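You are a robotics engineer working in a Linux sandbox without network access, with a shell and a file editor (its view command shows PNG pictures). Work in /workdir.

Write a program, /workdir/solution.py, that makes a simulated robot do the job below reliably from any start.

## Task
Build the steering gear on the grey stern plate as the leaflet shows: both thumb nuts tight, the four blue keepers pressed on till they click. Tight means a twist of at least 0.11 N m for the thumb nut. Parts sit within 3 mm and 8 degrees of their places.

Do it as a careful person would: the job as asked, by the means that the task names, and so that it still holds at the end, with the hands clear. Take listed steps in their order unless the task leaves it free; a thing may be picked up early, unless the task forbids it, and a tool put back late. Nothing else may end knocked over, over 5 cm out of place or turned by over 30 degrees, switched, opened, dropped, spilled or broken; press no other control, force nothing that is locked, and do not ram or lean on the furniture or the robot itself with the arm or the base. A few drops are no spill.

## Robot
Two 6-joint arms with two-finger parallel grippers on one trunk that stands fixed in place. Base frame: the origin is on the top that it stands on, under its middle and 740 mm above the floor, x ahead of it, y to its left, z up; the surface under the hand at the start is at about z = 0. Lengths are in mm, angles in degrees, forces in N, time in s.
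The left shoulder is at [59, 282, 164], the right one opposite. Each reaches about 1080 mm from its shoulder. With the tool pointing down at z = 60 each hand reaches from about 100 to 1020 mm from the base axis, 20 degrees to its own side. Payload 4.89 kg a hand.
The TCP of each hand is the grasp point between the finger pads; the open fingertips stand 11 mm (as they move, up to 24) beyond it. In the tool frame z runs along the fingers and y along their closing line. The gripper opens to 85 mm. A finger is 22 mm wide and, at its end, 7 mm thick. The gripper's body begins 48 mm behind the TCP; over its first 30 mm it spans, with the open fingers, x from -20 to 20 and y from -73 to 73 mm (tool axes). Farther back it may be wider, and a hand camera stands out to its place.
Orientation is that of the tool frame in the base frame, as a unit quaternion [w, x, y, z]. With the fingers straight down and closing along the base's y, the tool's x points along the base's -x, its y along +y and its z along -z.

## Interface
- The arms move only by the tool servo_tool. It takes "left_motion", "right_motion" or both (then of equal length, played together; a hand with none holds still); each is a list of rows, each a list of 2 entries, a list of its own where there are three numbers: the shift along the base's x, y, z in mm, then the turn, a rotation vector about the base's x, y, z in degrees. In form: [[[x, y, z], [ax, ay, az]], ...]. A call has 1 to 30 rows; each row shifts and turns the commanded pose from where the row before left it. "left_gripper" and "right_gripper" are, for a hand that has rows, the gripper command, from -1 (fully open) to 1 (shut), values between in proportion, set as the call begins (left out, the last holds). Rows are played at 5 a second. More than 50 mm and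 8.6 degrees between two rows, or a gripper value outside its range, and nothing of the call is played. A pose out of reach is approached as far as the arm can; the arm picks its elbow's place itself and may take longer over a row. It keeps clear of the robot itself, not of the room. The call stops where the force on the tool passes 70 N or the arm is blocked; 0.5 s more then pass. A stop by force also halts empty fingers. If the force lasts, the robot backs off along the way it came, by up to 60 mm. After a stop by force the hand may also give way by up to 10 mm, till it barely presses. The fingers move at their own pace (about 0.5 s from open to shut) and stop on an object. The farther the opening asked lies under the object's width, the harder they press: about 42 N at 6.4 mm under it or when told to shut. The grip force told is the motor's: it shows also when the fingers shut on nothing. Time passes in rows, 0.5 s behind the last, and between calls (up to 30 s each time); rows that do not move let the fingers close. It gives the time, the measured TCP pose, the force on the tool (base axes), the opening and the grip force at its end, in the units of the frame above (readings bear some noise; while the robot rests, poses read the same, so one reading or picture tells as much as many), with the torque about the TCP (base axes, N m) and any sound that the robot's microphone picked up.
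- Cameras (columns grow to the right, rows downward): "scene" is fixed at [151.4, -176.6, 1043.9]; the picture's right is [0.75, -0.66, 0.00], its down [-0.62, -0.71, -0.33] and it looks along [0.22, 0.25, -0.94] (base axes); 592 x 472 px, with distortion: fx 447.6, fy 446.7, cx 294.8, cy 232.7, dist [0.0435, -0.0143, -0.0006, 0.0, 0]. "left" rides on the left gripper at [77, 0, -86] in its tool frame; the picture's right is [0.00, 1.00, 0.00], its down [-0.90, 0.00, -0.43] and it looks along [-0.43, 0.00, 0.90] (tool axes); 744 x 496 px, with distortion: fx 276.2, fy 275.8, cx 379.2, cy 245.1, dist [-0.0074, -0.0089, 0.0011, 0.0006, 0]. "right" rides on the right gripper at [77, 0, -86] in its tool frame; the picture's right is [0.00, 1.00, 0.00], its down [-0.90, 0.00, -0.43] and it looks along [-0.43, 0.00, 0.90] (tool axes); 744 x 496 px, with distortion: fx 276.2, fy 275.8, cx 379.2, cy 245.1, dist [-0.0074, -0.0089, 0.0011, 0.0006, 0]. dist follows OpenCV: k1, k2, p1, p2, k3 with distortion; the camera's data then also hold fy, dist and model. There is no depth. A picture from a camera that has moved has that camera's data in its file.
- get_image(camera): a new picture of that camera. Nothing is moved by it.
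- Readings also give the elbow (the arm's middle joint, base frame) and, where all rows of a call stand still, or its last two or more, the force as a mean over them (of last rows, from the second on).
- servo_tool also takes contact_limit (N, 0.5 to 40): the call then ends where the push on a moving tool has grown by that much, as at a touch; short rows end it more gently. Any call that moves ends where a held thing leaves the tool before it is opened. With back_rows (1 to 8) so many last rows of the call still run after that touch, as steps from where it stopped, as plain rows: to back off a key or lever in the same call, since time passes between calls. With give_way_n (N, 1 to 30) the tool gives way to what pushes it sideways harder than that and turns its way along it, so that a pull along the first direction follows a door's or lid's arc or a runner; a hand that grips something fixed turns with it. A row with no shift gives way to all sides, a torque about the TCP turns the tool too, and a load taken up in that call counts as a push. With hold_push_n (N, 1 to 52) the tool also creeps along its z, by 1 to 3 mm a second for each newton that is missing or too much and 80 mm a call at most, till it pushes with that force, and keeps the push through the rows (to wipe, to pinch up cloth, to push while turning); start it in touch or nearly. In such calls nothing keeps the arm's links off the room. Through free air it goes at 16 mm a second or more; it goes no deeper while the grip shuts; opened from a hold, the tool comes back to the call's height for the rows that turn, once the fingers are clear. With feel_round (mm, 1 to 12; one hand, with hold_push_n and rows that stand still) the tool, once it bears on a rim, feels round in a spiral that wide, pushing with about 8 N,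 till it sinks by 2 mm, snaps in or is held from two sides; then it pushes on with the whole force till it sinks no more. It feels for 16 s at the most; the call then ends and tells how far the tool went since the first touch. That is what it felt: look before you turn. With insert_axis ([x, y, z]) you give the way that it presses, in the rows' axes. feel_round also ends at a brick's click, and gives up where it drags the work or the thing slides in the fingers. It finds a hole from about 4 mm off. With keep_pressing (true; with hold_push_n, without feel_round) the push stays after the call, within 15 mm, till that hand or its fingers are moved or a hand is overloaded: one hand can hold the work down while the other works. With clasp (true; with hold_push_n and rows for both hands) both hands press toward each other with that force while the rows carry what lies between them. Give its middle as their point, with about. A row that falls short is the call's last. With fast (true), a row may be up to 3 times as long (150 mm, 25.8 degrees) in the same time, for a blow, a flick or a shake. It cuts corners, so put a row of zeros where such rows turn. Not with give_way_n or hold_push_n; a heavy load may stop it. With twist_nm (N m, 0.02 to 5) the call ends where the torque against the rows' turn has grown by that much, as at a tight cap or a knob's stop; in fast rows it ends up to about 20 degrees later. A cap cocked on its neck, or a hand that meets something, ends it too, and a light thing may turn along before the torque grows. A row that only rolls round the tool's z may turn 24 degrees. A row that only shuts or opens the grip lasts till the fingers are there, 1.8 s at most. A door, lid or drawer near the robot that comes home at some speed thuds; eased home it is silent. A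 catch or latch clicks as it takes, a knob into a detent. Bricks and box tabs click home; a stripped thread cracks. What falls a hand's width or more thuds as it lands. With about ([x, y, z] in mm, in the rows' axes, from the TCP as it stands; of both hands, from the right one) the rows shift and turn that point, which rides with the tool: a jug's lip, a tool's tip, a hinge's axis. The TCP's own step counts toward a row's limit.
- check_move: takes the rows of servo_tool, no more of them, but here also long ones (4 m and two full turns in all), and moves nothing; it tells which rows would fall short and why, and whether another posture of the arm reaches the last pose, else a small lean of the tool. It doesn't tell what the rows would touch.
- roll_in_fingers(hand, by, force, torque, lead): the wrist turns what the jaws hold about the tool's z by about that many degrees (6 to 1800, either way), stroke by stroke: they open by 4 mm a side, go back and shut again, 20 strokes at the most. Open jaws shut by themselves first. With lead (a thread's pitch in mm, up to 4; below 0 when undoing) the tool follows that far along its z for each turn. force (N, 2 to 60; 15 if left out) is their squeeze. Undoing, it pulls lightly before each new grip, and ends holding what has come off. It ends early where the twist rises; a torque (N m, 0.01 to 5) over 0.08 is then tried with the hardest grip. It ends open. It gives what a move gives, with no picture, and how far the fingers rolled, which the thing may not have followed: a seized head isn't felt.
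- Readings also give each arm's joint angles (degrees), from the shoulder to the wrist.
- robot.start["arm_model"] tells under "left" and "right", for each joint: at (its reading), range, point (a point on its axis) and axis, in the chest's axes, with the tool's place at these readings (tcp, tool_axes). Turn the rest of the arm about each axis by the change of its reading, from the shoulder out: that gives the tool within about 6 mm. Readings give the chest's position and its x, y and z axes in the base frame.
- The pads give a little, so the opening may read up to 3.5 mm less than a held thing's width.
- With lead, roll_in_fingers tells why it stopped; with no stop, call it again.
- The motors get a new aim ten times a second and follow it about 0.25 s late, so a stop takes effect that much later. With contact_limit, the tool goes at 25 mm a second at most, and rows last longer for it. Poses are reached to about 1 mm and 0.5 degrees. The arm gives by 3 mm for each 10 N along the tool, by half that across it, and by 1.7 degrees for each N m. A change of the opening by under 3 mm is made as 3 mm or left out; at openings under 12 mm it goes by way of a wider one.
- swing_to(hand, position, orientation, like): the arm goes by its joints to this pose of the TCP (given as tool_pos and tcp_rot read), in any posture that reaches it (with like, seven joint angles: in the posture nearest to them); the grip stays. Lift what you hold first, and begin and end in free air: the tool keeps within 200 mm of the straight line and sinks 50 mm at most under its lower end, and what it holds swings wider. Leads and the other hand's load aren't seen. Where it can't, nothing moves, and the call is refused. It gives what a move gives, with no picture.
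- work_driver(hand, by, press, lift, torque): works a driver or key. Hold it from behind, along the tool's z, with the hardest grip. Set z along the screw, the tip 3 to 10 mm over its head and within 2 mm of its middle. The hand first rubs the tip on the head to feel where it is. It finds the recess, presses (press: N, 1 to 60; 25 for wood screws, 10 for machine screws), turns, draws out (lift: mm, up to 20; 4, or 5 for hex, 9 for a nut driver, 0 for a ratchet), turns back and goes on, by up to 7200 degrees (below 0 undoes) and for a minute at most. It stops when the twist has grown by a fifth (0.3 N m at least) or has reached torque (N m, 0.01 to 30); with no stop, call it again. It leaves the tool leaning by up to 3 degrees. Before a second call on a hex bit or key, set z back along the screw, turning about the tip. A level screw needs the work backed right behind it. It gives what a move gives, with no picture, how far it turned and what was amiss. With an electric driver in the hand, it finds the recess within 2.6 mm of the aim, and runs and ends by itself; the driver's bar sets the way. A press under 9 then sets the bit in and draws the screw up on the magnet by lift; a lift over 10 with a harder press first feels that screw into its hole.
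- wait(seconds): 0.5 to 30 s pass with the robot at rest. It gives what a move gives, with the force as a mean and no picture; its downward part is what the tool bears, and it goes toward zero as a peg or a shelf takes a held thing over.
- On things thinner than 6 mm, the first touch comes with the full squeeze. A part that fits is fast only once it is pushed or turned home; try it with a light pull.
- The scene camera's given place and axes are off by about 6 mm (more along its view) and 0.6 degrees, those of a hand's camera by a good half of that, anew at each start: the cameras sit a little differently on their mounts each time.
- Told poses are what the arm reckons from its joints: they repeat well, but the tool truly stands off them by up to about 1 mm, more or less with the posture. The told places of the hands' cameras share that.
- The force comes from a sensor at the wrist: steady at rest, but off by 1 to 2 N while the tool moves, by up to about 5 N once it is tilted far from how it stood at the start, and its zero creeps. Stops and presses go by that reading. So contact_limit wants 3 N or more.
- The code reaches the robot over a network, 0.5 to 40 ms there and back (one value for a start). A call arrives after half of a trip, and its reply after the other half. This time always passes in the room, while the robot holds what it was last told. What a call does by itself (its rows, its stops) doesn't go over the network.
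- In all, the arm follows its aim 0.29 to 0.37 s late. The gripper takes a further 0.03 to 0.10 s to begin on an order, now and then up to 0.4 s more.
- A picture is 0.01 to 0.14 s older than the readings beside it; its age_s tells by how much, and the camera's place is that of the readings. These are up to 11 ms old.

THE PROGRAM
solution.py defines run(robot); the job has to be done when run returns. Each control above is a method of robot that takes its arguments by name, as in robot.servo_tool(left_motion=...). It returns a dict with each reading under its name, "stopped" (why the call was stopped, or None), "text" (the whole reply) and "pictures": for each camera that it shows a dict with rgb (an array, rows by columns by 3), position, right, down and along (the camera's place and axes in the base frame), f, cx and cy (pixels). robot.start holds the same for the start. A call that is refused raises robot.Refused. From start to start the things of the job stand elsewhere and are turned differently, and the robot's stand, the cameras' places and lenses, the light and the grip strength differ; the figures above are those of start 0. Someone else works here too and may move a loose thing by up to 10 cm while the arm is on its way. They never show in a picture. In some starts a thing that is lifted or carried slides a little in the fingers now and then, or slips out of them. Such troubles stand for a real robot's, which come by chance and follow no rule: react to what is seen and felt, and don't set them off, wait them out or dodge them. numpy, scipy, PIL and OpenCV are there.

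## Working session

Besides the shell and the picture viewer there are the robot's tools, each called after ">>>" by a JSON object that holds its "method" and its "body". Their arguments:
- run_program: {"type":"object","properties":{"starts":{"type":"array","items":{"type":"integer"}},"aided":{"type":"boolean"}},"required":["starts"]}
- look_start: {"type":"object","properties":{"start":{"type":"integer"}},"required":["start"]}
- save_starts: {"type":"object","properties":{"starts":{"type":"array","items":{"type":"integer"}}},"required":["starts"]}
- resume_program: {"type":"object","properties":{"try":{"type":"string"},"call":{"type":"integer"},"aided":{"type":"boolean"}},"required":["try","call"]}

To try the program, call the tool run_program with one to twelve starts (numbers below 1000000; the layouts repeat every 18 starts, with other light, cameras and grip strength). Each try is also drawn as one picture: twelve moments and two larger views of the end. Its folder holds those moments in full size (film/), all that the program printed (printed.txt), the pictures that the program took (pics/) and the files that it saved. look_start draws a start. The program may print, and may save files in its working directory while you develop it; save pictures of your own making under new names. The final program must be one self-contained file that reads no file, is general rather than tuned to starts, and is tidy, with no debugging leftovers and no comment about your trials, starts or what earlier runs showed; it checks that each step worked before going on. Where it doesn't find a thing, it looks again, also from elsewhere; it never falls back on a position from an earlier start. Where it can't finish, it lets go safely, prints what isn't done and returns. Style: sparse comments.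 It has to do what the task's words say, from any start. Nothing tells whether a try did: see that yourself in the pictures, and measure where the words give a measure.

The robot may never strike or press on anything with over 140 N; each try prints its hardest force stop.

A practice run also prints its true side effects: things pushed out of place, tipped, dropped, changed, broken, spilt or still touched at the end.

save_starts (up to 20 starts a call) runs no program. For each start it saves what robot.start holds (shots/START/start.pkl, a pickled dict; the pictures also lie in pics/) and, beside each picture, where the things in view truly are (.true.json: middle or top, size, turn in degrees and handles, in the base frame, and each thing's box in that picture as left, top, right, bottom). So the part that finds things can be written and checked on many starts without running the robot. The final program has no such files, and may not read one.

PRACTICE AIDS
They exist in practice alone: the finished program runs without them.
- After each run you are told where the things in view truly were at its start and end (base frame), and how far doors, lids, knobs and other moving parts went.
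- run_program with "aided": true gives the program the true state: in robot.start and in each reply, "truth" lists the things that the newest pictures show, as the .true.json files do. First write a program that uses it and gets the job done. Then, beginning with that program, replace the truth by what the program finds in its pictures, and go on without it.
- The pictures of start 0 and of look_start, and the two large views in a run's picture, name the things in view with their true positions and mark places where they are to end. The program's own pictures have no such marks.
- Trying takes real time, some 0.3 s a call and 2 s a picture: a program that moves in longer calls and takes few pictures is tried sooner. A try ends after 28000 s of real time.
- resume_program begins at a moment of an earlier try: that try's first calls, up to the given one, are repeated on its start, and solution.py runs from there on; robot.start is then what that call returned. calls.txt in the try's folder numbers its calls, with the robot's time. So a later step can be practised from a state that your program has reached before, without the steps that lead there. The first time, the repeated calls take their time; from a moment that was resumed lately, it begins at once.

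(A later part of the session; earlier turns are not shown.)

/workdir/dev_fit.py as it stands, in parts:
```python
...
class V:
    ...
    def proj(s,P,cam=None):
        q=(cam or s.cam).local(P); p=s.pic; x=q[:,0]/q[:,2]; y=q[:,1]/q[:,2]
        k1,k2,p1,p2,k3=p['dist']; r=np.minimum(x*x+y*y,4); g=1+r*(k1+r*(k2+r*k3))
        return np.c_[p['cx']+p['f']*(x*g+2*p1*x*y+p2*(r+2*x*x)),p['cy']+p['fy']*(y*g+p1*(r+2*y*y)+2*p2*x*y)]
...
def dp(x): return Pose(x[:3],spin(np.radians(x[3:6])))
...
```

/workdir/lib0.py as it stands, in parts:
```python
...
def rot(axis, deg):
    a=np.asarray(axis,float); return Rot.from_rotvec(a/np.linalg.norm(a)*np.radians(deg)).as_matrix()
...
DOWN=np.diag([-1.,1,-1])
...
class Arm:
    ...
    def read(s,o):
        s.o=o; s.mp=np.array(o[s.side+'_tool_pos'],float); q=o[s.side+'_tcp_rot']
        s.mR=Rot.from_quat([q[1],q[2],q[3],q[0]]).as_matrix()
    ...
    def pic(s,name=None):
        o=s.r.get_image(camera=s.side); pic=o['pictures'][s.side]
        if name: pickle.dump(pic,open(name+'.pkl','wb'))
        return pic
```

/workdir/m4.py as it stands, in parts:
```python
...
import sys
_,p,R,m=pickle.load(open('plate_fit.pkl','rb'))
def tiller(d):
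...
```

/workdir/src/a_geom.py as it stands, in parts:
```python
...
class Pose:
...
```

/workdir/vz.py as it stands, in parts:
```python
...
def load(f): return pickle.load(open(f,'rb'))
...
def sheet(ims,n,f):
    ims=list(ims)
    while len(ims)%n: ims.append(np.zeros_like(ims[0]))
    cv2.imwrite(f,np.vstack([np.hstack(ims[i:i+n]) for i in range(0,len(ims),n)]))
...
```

>>> {"method": "run_program", "body": {"starts": [0]}}

```text
start 0: the program ran to its end; ended at 93 s after 78 calls; force stops 0; side effects: none; picture: runs/006_start0/film.png
truly, at the start (base frame, mm): steering servo middle [166.0, -225.0, 32.0], turned -92.0 degrees; rudder bush middle [454.0, -3.0, 14.0], turned 112.0 degrees; rudder bush middle [394.0, -25.0, 14.0], turned 23.0 degrees; red tiller middle [352.0, 324.0, 7.0], turned 81.0 degrees; green tiller middle [476.0, -219.0, 7.0], turned 0.0 degrees; servo horn middle [534.0, -123.0, 10.0], turned 177.0 degrees; tie bar middle [505.0, 70.0, 14.0], turned -90.0 degrees; drag link middle [454.0, 76.0, 14.0], turned -91.0 degrees; thumb nut middle [145.0, 294.0, 11.0], turned -40.0 degrees; thumb nut middle [486.0, -61.0, 11.0], turned 154.0 degrees; link keeper middle [210.0, 134.0, 7.0], turned -88.0 degrees; link keeper middle [465.0, 224.0, 7.0], turned -77.0 degrees; link keeper middle [374.0, -244.0, 7.0], turned 174.0 degrees; link keeper middle [436.0, 175.0, 7.0], turned -3.0 degrees; leaflet middle [667.0, 31.0, 133.0], turned -89.0 degrees; fore deck middle [535.0, 441.0, 9.0], turned -90.0 degrees
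truly, at the end (base frame, mm): steering servo middle [166.0, -225.0, 32.0], turned -92.0 degrees; rudder bush middle [454.0, -3.0, 14.0], turned 112.0 degrees; rudder bush middle [394.0, -25.0, 14.0], turned 23.0 degrees; red tiller middle [352.0, 324.0, 7.0], turned 81.0 degrees; green tiller middle [476.0, -219.0, 7.0], turned 0.0 degrees; servo horn middle [534.0, -123.0, 10.0], turned 177.0 degrees; tie bar middle [505.0, 70.0, 14.0], turned -90.0 degrees; drag link middle [454.0, 76.0, 14.0], turned -91.0 degrees; thumb nut middle [145.0, 294.0, 11.0], turned -40.0 degrees; thumb nut middle [486.0, -61.0, 11.0], turned 154.0 degrees; link keeper middle [210.0, 134.0, 7.0], turned -88.0 degrees; link keeper middle [465.0, 224.0, 7.0], turned -77.0 degrees; link keeper middle [374.0, -244.0, 7.0], turned 174.0 degrees; link keeper middle [436.0, 175.0, 7.0], turned -3.0 degrees; leaflet middle [667.0, 31.0, 133.0], turned -89.0 degrees
long as the tool got
time_s: 56.6
left_tool_pos: [399.9, 300.2, 299.7]
left_tcp_rot: [0.0, 0.0, 1.0, 0.0]
left_force: [0.1, -0.1, 0.5]
left_torque: [0.04, 0.0, 0.01]
left_finger_gap: 85.3
left_grip_force: 0.1
left_joint angles: [-2.4, -21.7, 0.0, 114.2, 92.5, 90.0, -2.4]
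left_elbow: [-96.8, 406.1, 559.1]
right_tool_pos: [280.3, -269.4, 23.6]
right_tcp_rot: [-0.002, 0.001, 1.0, 0.001]
right_force: [0.2, 0.7, 0.9]
right_torque: [-0.11, 0.0, 0.0]
right_finger_gap: 0.0
right_grip_force: 29.0
right_joint angles: [4.1, -15.1, 0.0, 156.9, 141.7, 89.9, 4.2]
right_elbow: [-51.0, -420.9, 574.0]
right joints allow a turn about the tool's z of: [170.0, -180.0]
chest position: [-0.1, 0.0, 163.9]
chest axes: [[1.0, 0.0, 0.0], [0.0, 1.0, 0.0], [0.0, 0.0, 1.0]]
stopped in row 8 (right hand): the force on the tool changed by as much as was asked; the commanded pose now lies on the row's line, as far along as the tool got
wait 58.1 [280.3, -269.4, 23.6] [0.2, 0.6, 0.7] 0.0 29.5 None
down1 59.0 [280.3, -269.4, 23.6] [-0.7, 0.8, 3.6] 0.0 29.7 None
down1 59.8 [280.3, -269.4, 23.6] [-1.7, 0.1, 7.0] 0.0 29.9 None
down1 60.7 [280.3, -269.3, 23.6] [-3.0, 0.4, 10.6] 0.0 29.4 None
zero 61.5 [280.3, -269.3, 23.6] [-2.9, -0.1, 10.7] 0.0 30.0 None
zero 62.4 [280.3, -269.3, 23.6] [-2.9, -0.1, 10.5] 0.0 29.3 None
wait 63.9 [280.3, -269.3, 23.6] [-3.1, 0.1, 10.7] 0.0 30.2 None
up1 64.8 [280.3, -269.3, 23.6] [-1.7, 0.1, 7.1] 0.0 30.3 None
up1 65.7 [280.3, -269.3, 23.6] [-1.0, 0.5, 3.9] 0.0 30.1 None
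up1 66.5 [280.3, -269.3, 23.6] [0.4, 0.5, 0.5] 0.0 29.6 None
up1 67.4 [279.8, -270.1, 24.6] [0.2, 0.7, 0.0] 0.0 30.1 None
fast touch 69.7 [280.5, -269.4, 23.8] [-0.1, 0.1, 1.7] 0.0 30.0 stopped in row 4 (right hand): the force on the tool changed by as much as was asked; the commanded pose now lies on the row's line, as far along as the tool got
hold 72.3 [280.1, -270.2, 23.4] [-3.4, -0.2, 10.4] 0.0 30.1 None

right_grip_force: 30.1
right_joint angles: [4.0, -15.2, 0.0, 157.1, 141.7, 89.9, 4.0]
right_elbow: [-52.0, -421.0, 573.8]
right joints allow a turn about the tool's z of: [170.0, -180.0]
chest position: [-0.1, 0.0, 163.9]
chest axes: [[1.0, 0.0, 0.0001], [0.0, 1.0, -0.0001], [-0.0001, 0.0001, 1.0]]
wait 73.8 [280.2, -270.2, 23.4] [-3.8, -0.4, 10.5] 0.0 29.3 None
[350.  -99.8 247.8] [[-1.0, 0.0, -0.0], [0.0, 1.0, 0.0], [0.0, 0.0, -1.0]]
[350.  -99.7 247.4] [[0.0, -1.0, -0.0], [-1.0, 0.0, -0.0], [0.0, 0.0, -1.0]]
[350.  -99.7 247.4] [[-0.0, -1.0, -0.0], [-1.0, 0.0, -0.0], [0.0, 0.0, -1.0]]
```

```bash
cd /workdir; head -26 runs/006_start0/printed.txt | cut -c1-130; python3 -c "
from vz import *
D='runs/006_start0/'
ims=[(255*(load(D+n+'.pkl')['rgb'][...,::-1]/255.)**0.6).astype(np.uint8) for n in ('own_-1','own_0.5','own_1','other_0','other_1','other_2')]
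sheet([im[:,60:690] for im in ims],3,'v/a.png')"
```

```text
rest 5.5 [279.7, -269.9, 99.1] [0.4, 0.1, 0.5] 85.3 0.0 None
x+.3 6.3 [280.3, -270.5, 99.5] [-0.1, 0.2, 0.3] 85.3 0.1 None
x+.3 7.2 [280.3, -270.5, 99.5] [0.4, 0.2, 0.1] 85.3 0.1 None
x+.3 8.1 [280.3, -270.5, 99.5] [0.3, -0.1, 0.3] 85.3 0.1 None
x+.3 8.9 [281.1, -269.6, 99.3] [0.3, -0.2, 0.0] 85.3 0.0 None
x-.3 9.8 [281.0, -269.6, 99.3] [0.3, 0.0, 0.0] 85.3 0.1 None
x-.3 10.7 [280.4, -270.4, 99.2] [-0.2, 0.0, 0.1] 85.3 0.1 None
x-.3 11.5 [280.4, -270.5, 99.2] [0.1, 0.6, 0.1] 85.3 0.1 None
zero 12.4 [280.4, -270.4, 99.2] [0.0, 0.1, 0.4] 85.3 0.1 None
zero 13.3 [280.4, -270.5, 99.2] [0.0, 0.1, 0.3] 85.3 0.1 None
g -1 15.2 [279.6, -270.0, 60.5] [-0.2, 0.2, 0.5] 85.3 0.1 None
 touch 21.1 [279.8, -269.5, 10.7] [0.0, -0.1, 0.5] 85.3 0.2 stopped in row 22 (right hand): the force on the tool changed by as mu
g -0.5 23.2 [280.2, -269.9, 59.8] [0.2, 0.1, -0.7] 64.3 0.2 None
 touch 27.6 [279.5, -270.1, 17.3] [-0.1, 0.4, 0.6] 64.3 0.1 stopped in row 14 (right hand): the force on the tool changed by as mu
g 0 30.1 [280.7, -269.7, 60.2] [0.2, 0.4, -0.4] 42.5 0.2 None
 touch 33.7 [280.5, -269.8, 22.0] [0.4, 0.3, 0.9] 42.5 0.2 stopped in row 11 (right hand): the force on the tool changed by as muc
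g 0.3 36.2 [279.8, -270.4, 60.0] [-0.1, 0.4, -0.4] 29.6 0.0 None
 touch 39.5 [279.9, -270.0, 23.1] [0.3, -0.1, 0.7] 29.6 0.1 stopped in row 9 (right hand): the force on the tool changed by as muc
g 0.5 42.1 [280.4, -270.6, 59.7] [-0.1, -0.3, -0.6] 21.8 0.1 None
 touch 45.3 [280.2, -269.6, 23.9] [-0.5, 0.5, 0.9] 21.1 0.1 stopped in row 9 (right hand): the force on the tool changed by as muc
g 0.7 47.8 [279.7, -270.2, 60.1] [0.2, 0.1, -0.6] 11.6 0.1 None
 touch 50.9 [280.0, -270.9, 24.2] [0.4, 0.3, 0.8] 11.2 0.2 stopped in row 8 (right hand): the force on the tool changed by as much
g 1 53.4 [279.8, -269.3, 59.3] [-0.4, 0.3, -0.8] 0.0 29.7 None
 touch 56.6 [280.3, -269.4, 23.6] [0.2, 0.7, 0.9] 0.0 29.0 stopped in row 8 (right hand): the force on the tool changed by as much
time_s: 56.6
left_tool_pos: [399.9, 300.2, 299.7]
```

View /workdir/v/a.png

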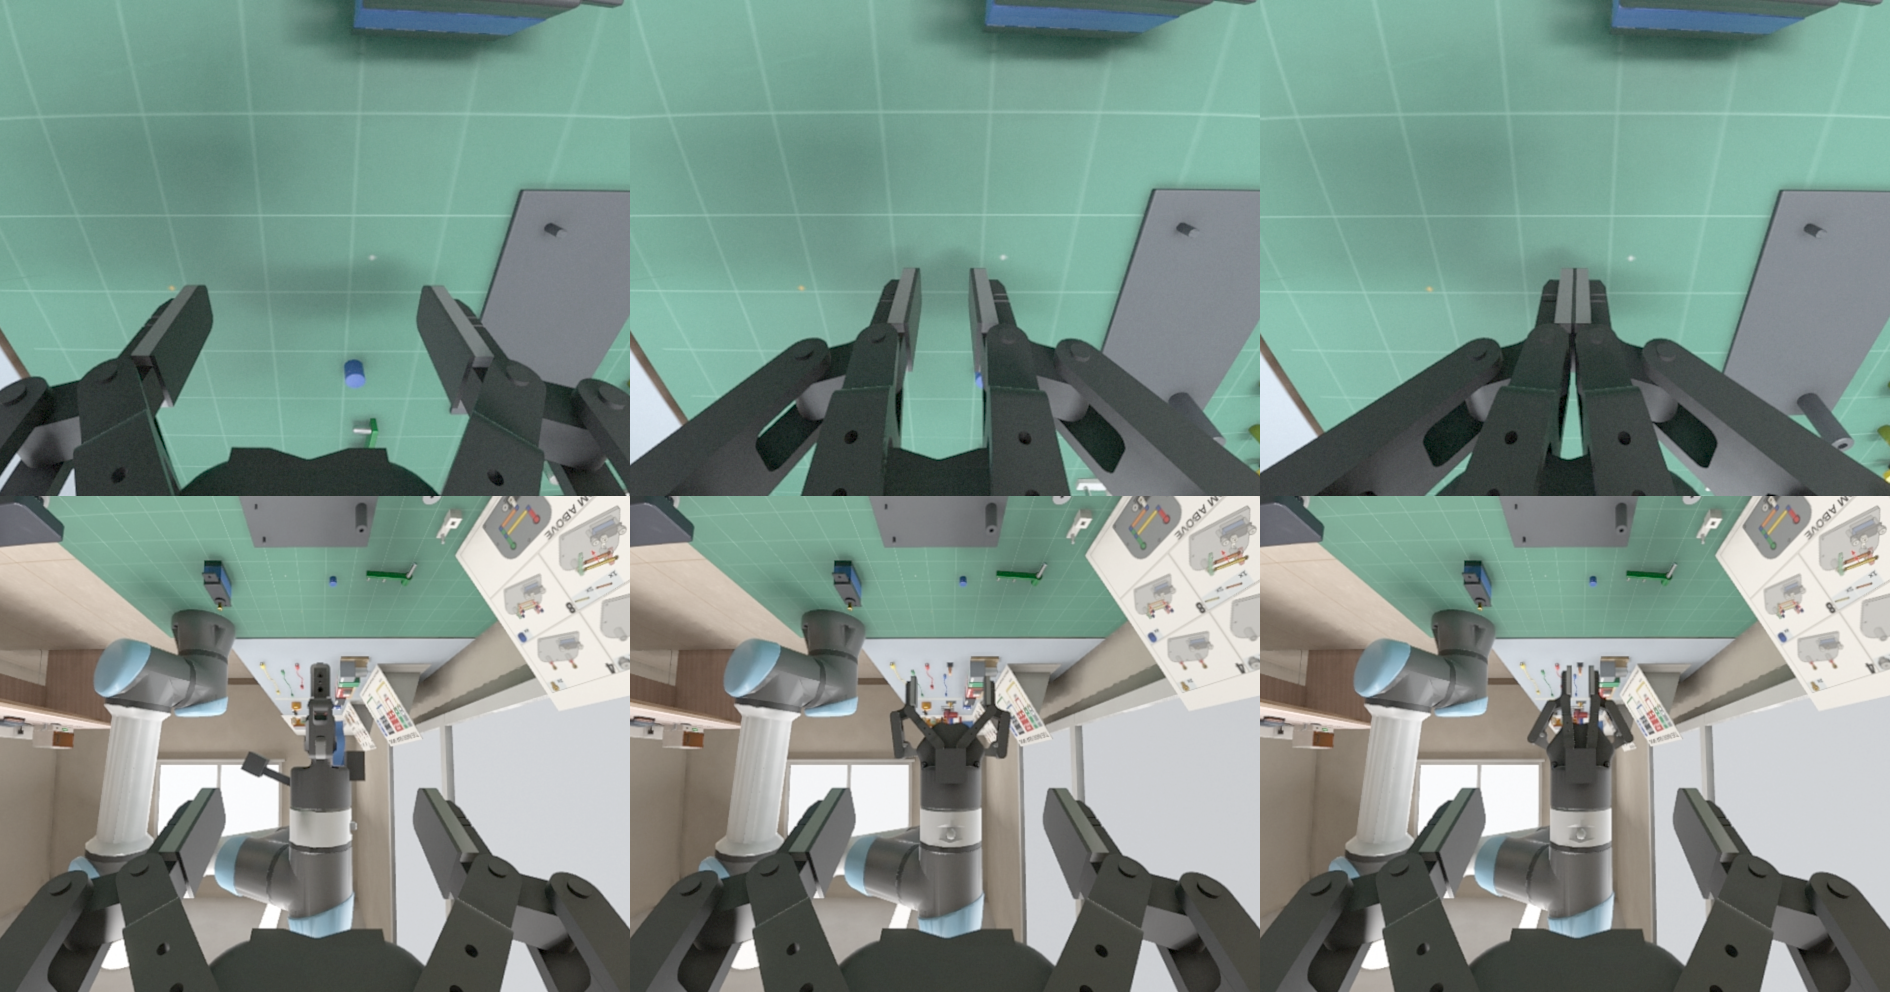

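```bash
cd /workdir
python3 - <<'E'
from dev_fit import *
P,p,R,m=pickle.load(open('plate_fit.pkl','rb'))
out=[]
for i,(pos,R,ax) in enumerate([([350,-99.8,247.8],DOWN,0),([350,-99.7,247.4],rot(Z,90)@DOWN,1),([350,-99.7,247.4],rot(Z,90)@DOWN,1)]):
    v=V(f'runs/006_start0/other_{i}.pkl','left'); v.cam=v.told@dp(m['left']); T=Pose(pos,R)
    a,z=np.meshgrid(np.arange(-120,120,0.4),np.arange(-260,40,0.4)); Q=np.zeros(a.shape+(3,)); Q[...,ax]=a; Q[...,2]=z
    uv=v.proj(T(Q.reshape(-1,3))).reshape(a.shape+(2,)).astype(np.float32)
    im=cv2.remap(v.pic['rgb'][...,::-1],uv[...,0],uv[...,1],cv2.INTER_CUBIC); im=(255*(im/255.)**0.6).astype(np.uint8)
    for k in range(-120,120,20): x=int((k+120)/0.4); im[:,x]=(0,0,255); cv2.putText(im,str(k),(x+1,12),0,0.4,(255,0,0))
    for k in range(-260,40,20): y=int((k+260)/0.4); im[y,:]=(0,0,255); cv2.putText(im,str(k),(2,y+12),0,0.4,(255,0,0))
    out.append(im)
cv2.imwrite('v/a.png',np.hstack(out))
E
cat lib0.py > solution.py; cat >> solution.py <<'E'
def run(robot):
    L=Arm(robot,'left'); A=Arm(robot,'right')
    L.go([400,400,300]); A.go([270,70,150])
    np.set_printoptions(precision=1,suppress=True)
    def go(p,tag='',**kw):
        o=A.go(p,**kw); print(tag,np.array(p,float),'err',A.mp-A.p,np.degrees(Rot.from_matrix(A.mR@A.R.T).as_rotvec()).round(2).tolist())
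    for k in range(3):
        A.go([270,70,150]); go([270,70,130],'down20'); go([270,70,125],'down5'); go([270,70,120],'slow5',step=1)
    A.read(robot.wait(seconds=2)); print('wait',A.mp-A.p)
    for k in range(1,6): go([270+0.3*k,70,120],'x')
    for k in range(1,6): go([271.5,70+0.3*k,120],'y')
    for k in range(1,4): go([271.5,71.5,120-k],'z')
    for k in range(4):
        A.go([270+k*0.3,70,125]); go([270+k*0.3,70,120],'updown')
E
```

```text
(no output)
```

>>> {"method": "run_program", "body": {"starts": [0]}}

```text
start 0: the program ran to its end; ended at 38 s after 36 calls; force stops 0; side effects: none; picture: runs/007_start0/film.png
truly, at the start (base frame, mm): steering servo middle [166.0, -225.0, 32.0], turned -92.0 degrees; rudder bush middle [454.0, -3.0, 14.0], turned 112.0 degrees; rudder bush middle [394.0, -25.0, 14.0], turned 23.0 degrees; red tiller middle [352.0, 324.0, 7.0], turned 81.0 degrees; green tiller middle [476.0, -219.0, 7.0], turned 0.0 degrees; servo horn middle [534.0, -123.0, 10.0], turned 177.0 degrees; tie bar middle [505.0, 70.0, 14.0], turned -90.0 degrees; drag link middle [454.0, 76.0, 14.0], turned -91.0 degrees; thumb nut middle [145.0, 294.0, 11.0], turned -40.0 degrees; thumb nut middle [486.0, -61.0, 11.0], turned 154.0 degrees; link keeper middle [210.0, 134.0, 7.0], turned -88.0 degrees; link keeper middle [465.0, 224.0, 7.0], turned -77.0 degrees; link keeper middle [374.0, -244.0, 7.0], turned 174.0 degrees; link keeper middle [436.0, 175.0, 7.0], turned -3.0 degrees; leaflet middle [667.0, 31.0, 133.0], turned -89.0 degrees; fore deck middle [535.0, 441.0, 9.0], turned -90.0 degrees
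truly, at the end (base frame, mm): steering servo middle [166.0, -225.0, 32.0], turned -92.0 degrees; rudder bush middle [454.0, -3.0, 14.0], turned 112.0 degrees; rudder bush middle [394.0, -25.0, 14.0], turned 23.0 degrees; red tiller middle [352.0, 324.0, 7.0], turned 81.0 degrees; green tiller middle [476.0, -219.0, 7.0], turned 0.0 degrees; servo horn middle [534.0, -123.0, 10.0], turned 177.0 degrees; tie bar middle [505.0, 70.0, 14.0], turned -90.0 degrees; drag link middle [454.0, 76.0, 14.0], turned -91.0 degrees; thumb nut middle [145.0, 294.0, 11.0], turned -40.0 degrees; thumb nut middle [486.0, -61.0, 11.0], turned 154.0 degrees; link keeper middle [210.0, 134.0, 7.0], turned -88.0 degrees; link keeper middle [465.0, 224.0, 7.0], turned -77.0 degrees; link keeper middle [374.0, -244.0, 7.0], turned 174.0 degrees; link keeper middle [436.0, 175.0, 7.0], turned -3.0 degrees; aft deck middle [405.0, 445.0, 16.0], turned -90.0 degrees; wheelhouse middle [280.0, 480.0, 22.0], turned -90.0 degrees
down20 [270.  70. 130.] err [ 0.1 -0.1 -0.5] [-0.11, 0.11, 0.0]
down5 [270.  70. 125.] err [ 0.  -0.1 -0.4] [-0.11, 0.11, 0.0]
slow5 [270.  70. 120.] err [-0.1 -0.2 -0.1] [-0.11, 0.11, 0.0]
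down20 [270.  70. 130.] err [ 0.1 -0.1  0. ] [-0.11, 0.11, 0.0]
down5 [270.  70. 125.] err [-0.1 -0.3 -0.8] [-0.11, 0.11, 0.0]
slow5 [270.  70. 120.] err [ 0.2 -0.2 -0.7] [-0.11, 0.11, 0.0]
down20 [270.  70. 130.] err [ 0.   0.2 -0.3] [-0.11, 0.11, 0.0]
down5 [270.  70. 125.] err [-0.1  0.  -0.8] [-0.11, 0.11, 0.0]
slow5 [270.  70. 120.] err [ 0.   0.  -0.2] [-0.11, 0.11, 0.0]
wait [ 0.   0.  -0.2]
x [270.3  70.  120. ] err [-0.3  0.  -0.2] [-0.11, 0.11, 0.0]
x [270.6  70.  120. ] err [ 0.2 -0.5 -0.2] [-0.11, 0.11, 0.0]
x [270.9  70.  120. ] err [ 0.4  0.1 -0.4] [-0.11, 0.11, 0.0]
x [271.2  70.  120. ] err [ 0.   0.1 -0.3] [-0.11, 0.11, 0.0]
x [271.5  70.  120. ] err [-0.2  0.1 -0.3] [-0.11, 0.11, 0.0]
y [271.5  70.3 120. ] err [-0.2 -0.2 -0.3] [-0.11, 0.11, 0.0]
y [271.5  70.6 120. ] err [ 0.4  0.3 -0.3] [-0.11, 0.11, 0.0]
y [271.5  70.9 120. ] err [ 0.4  0.1 -0.2] [-0.11, 0.11, 0.0]
y [271.5  71.2 120. ] err [ 0.4 -0.2 -0.2] [-0.11, 0.11, 0.0]
y [271.5  71.5 120. ] err [ 0.4 -0.5 -0.2] [-0.11, 0.11, 0.0]
z [271.5  71.5 119. ] err [-0.4  0.2 -0.3] [-0.11, 0.11, 0.0]
z [271.5  71.5 118. ] err [-0.2  0.1 -0.5] [-0.11, 0.11, 0.0]
z [271.5  71.5 117. ] err [ 0.3 -0.7 -0.4] [-0.11, 0.11, 0.0]
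updown [270.  70. 120.] err [ 0.3 -0.1 -0.1] [-0.11, 0.11, 0.0]
updown [270.3  70.  120. ] err [ 0.1  0.  -0.2] [-0.11, 0.11, 0.0]
updown [270.6  70.  120. ] err [-0.1  0.3 -0.4] [-0.11, 0.11, 0.0]
updown [270.9  70.  120. ] err [ 0.3 -0.1 -0.6] [-0.11, 0.11, 0.0]
```

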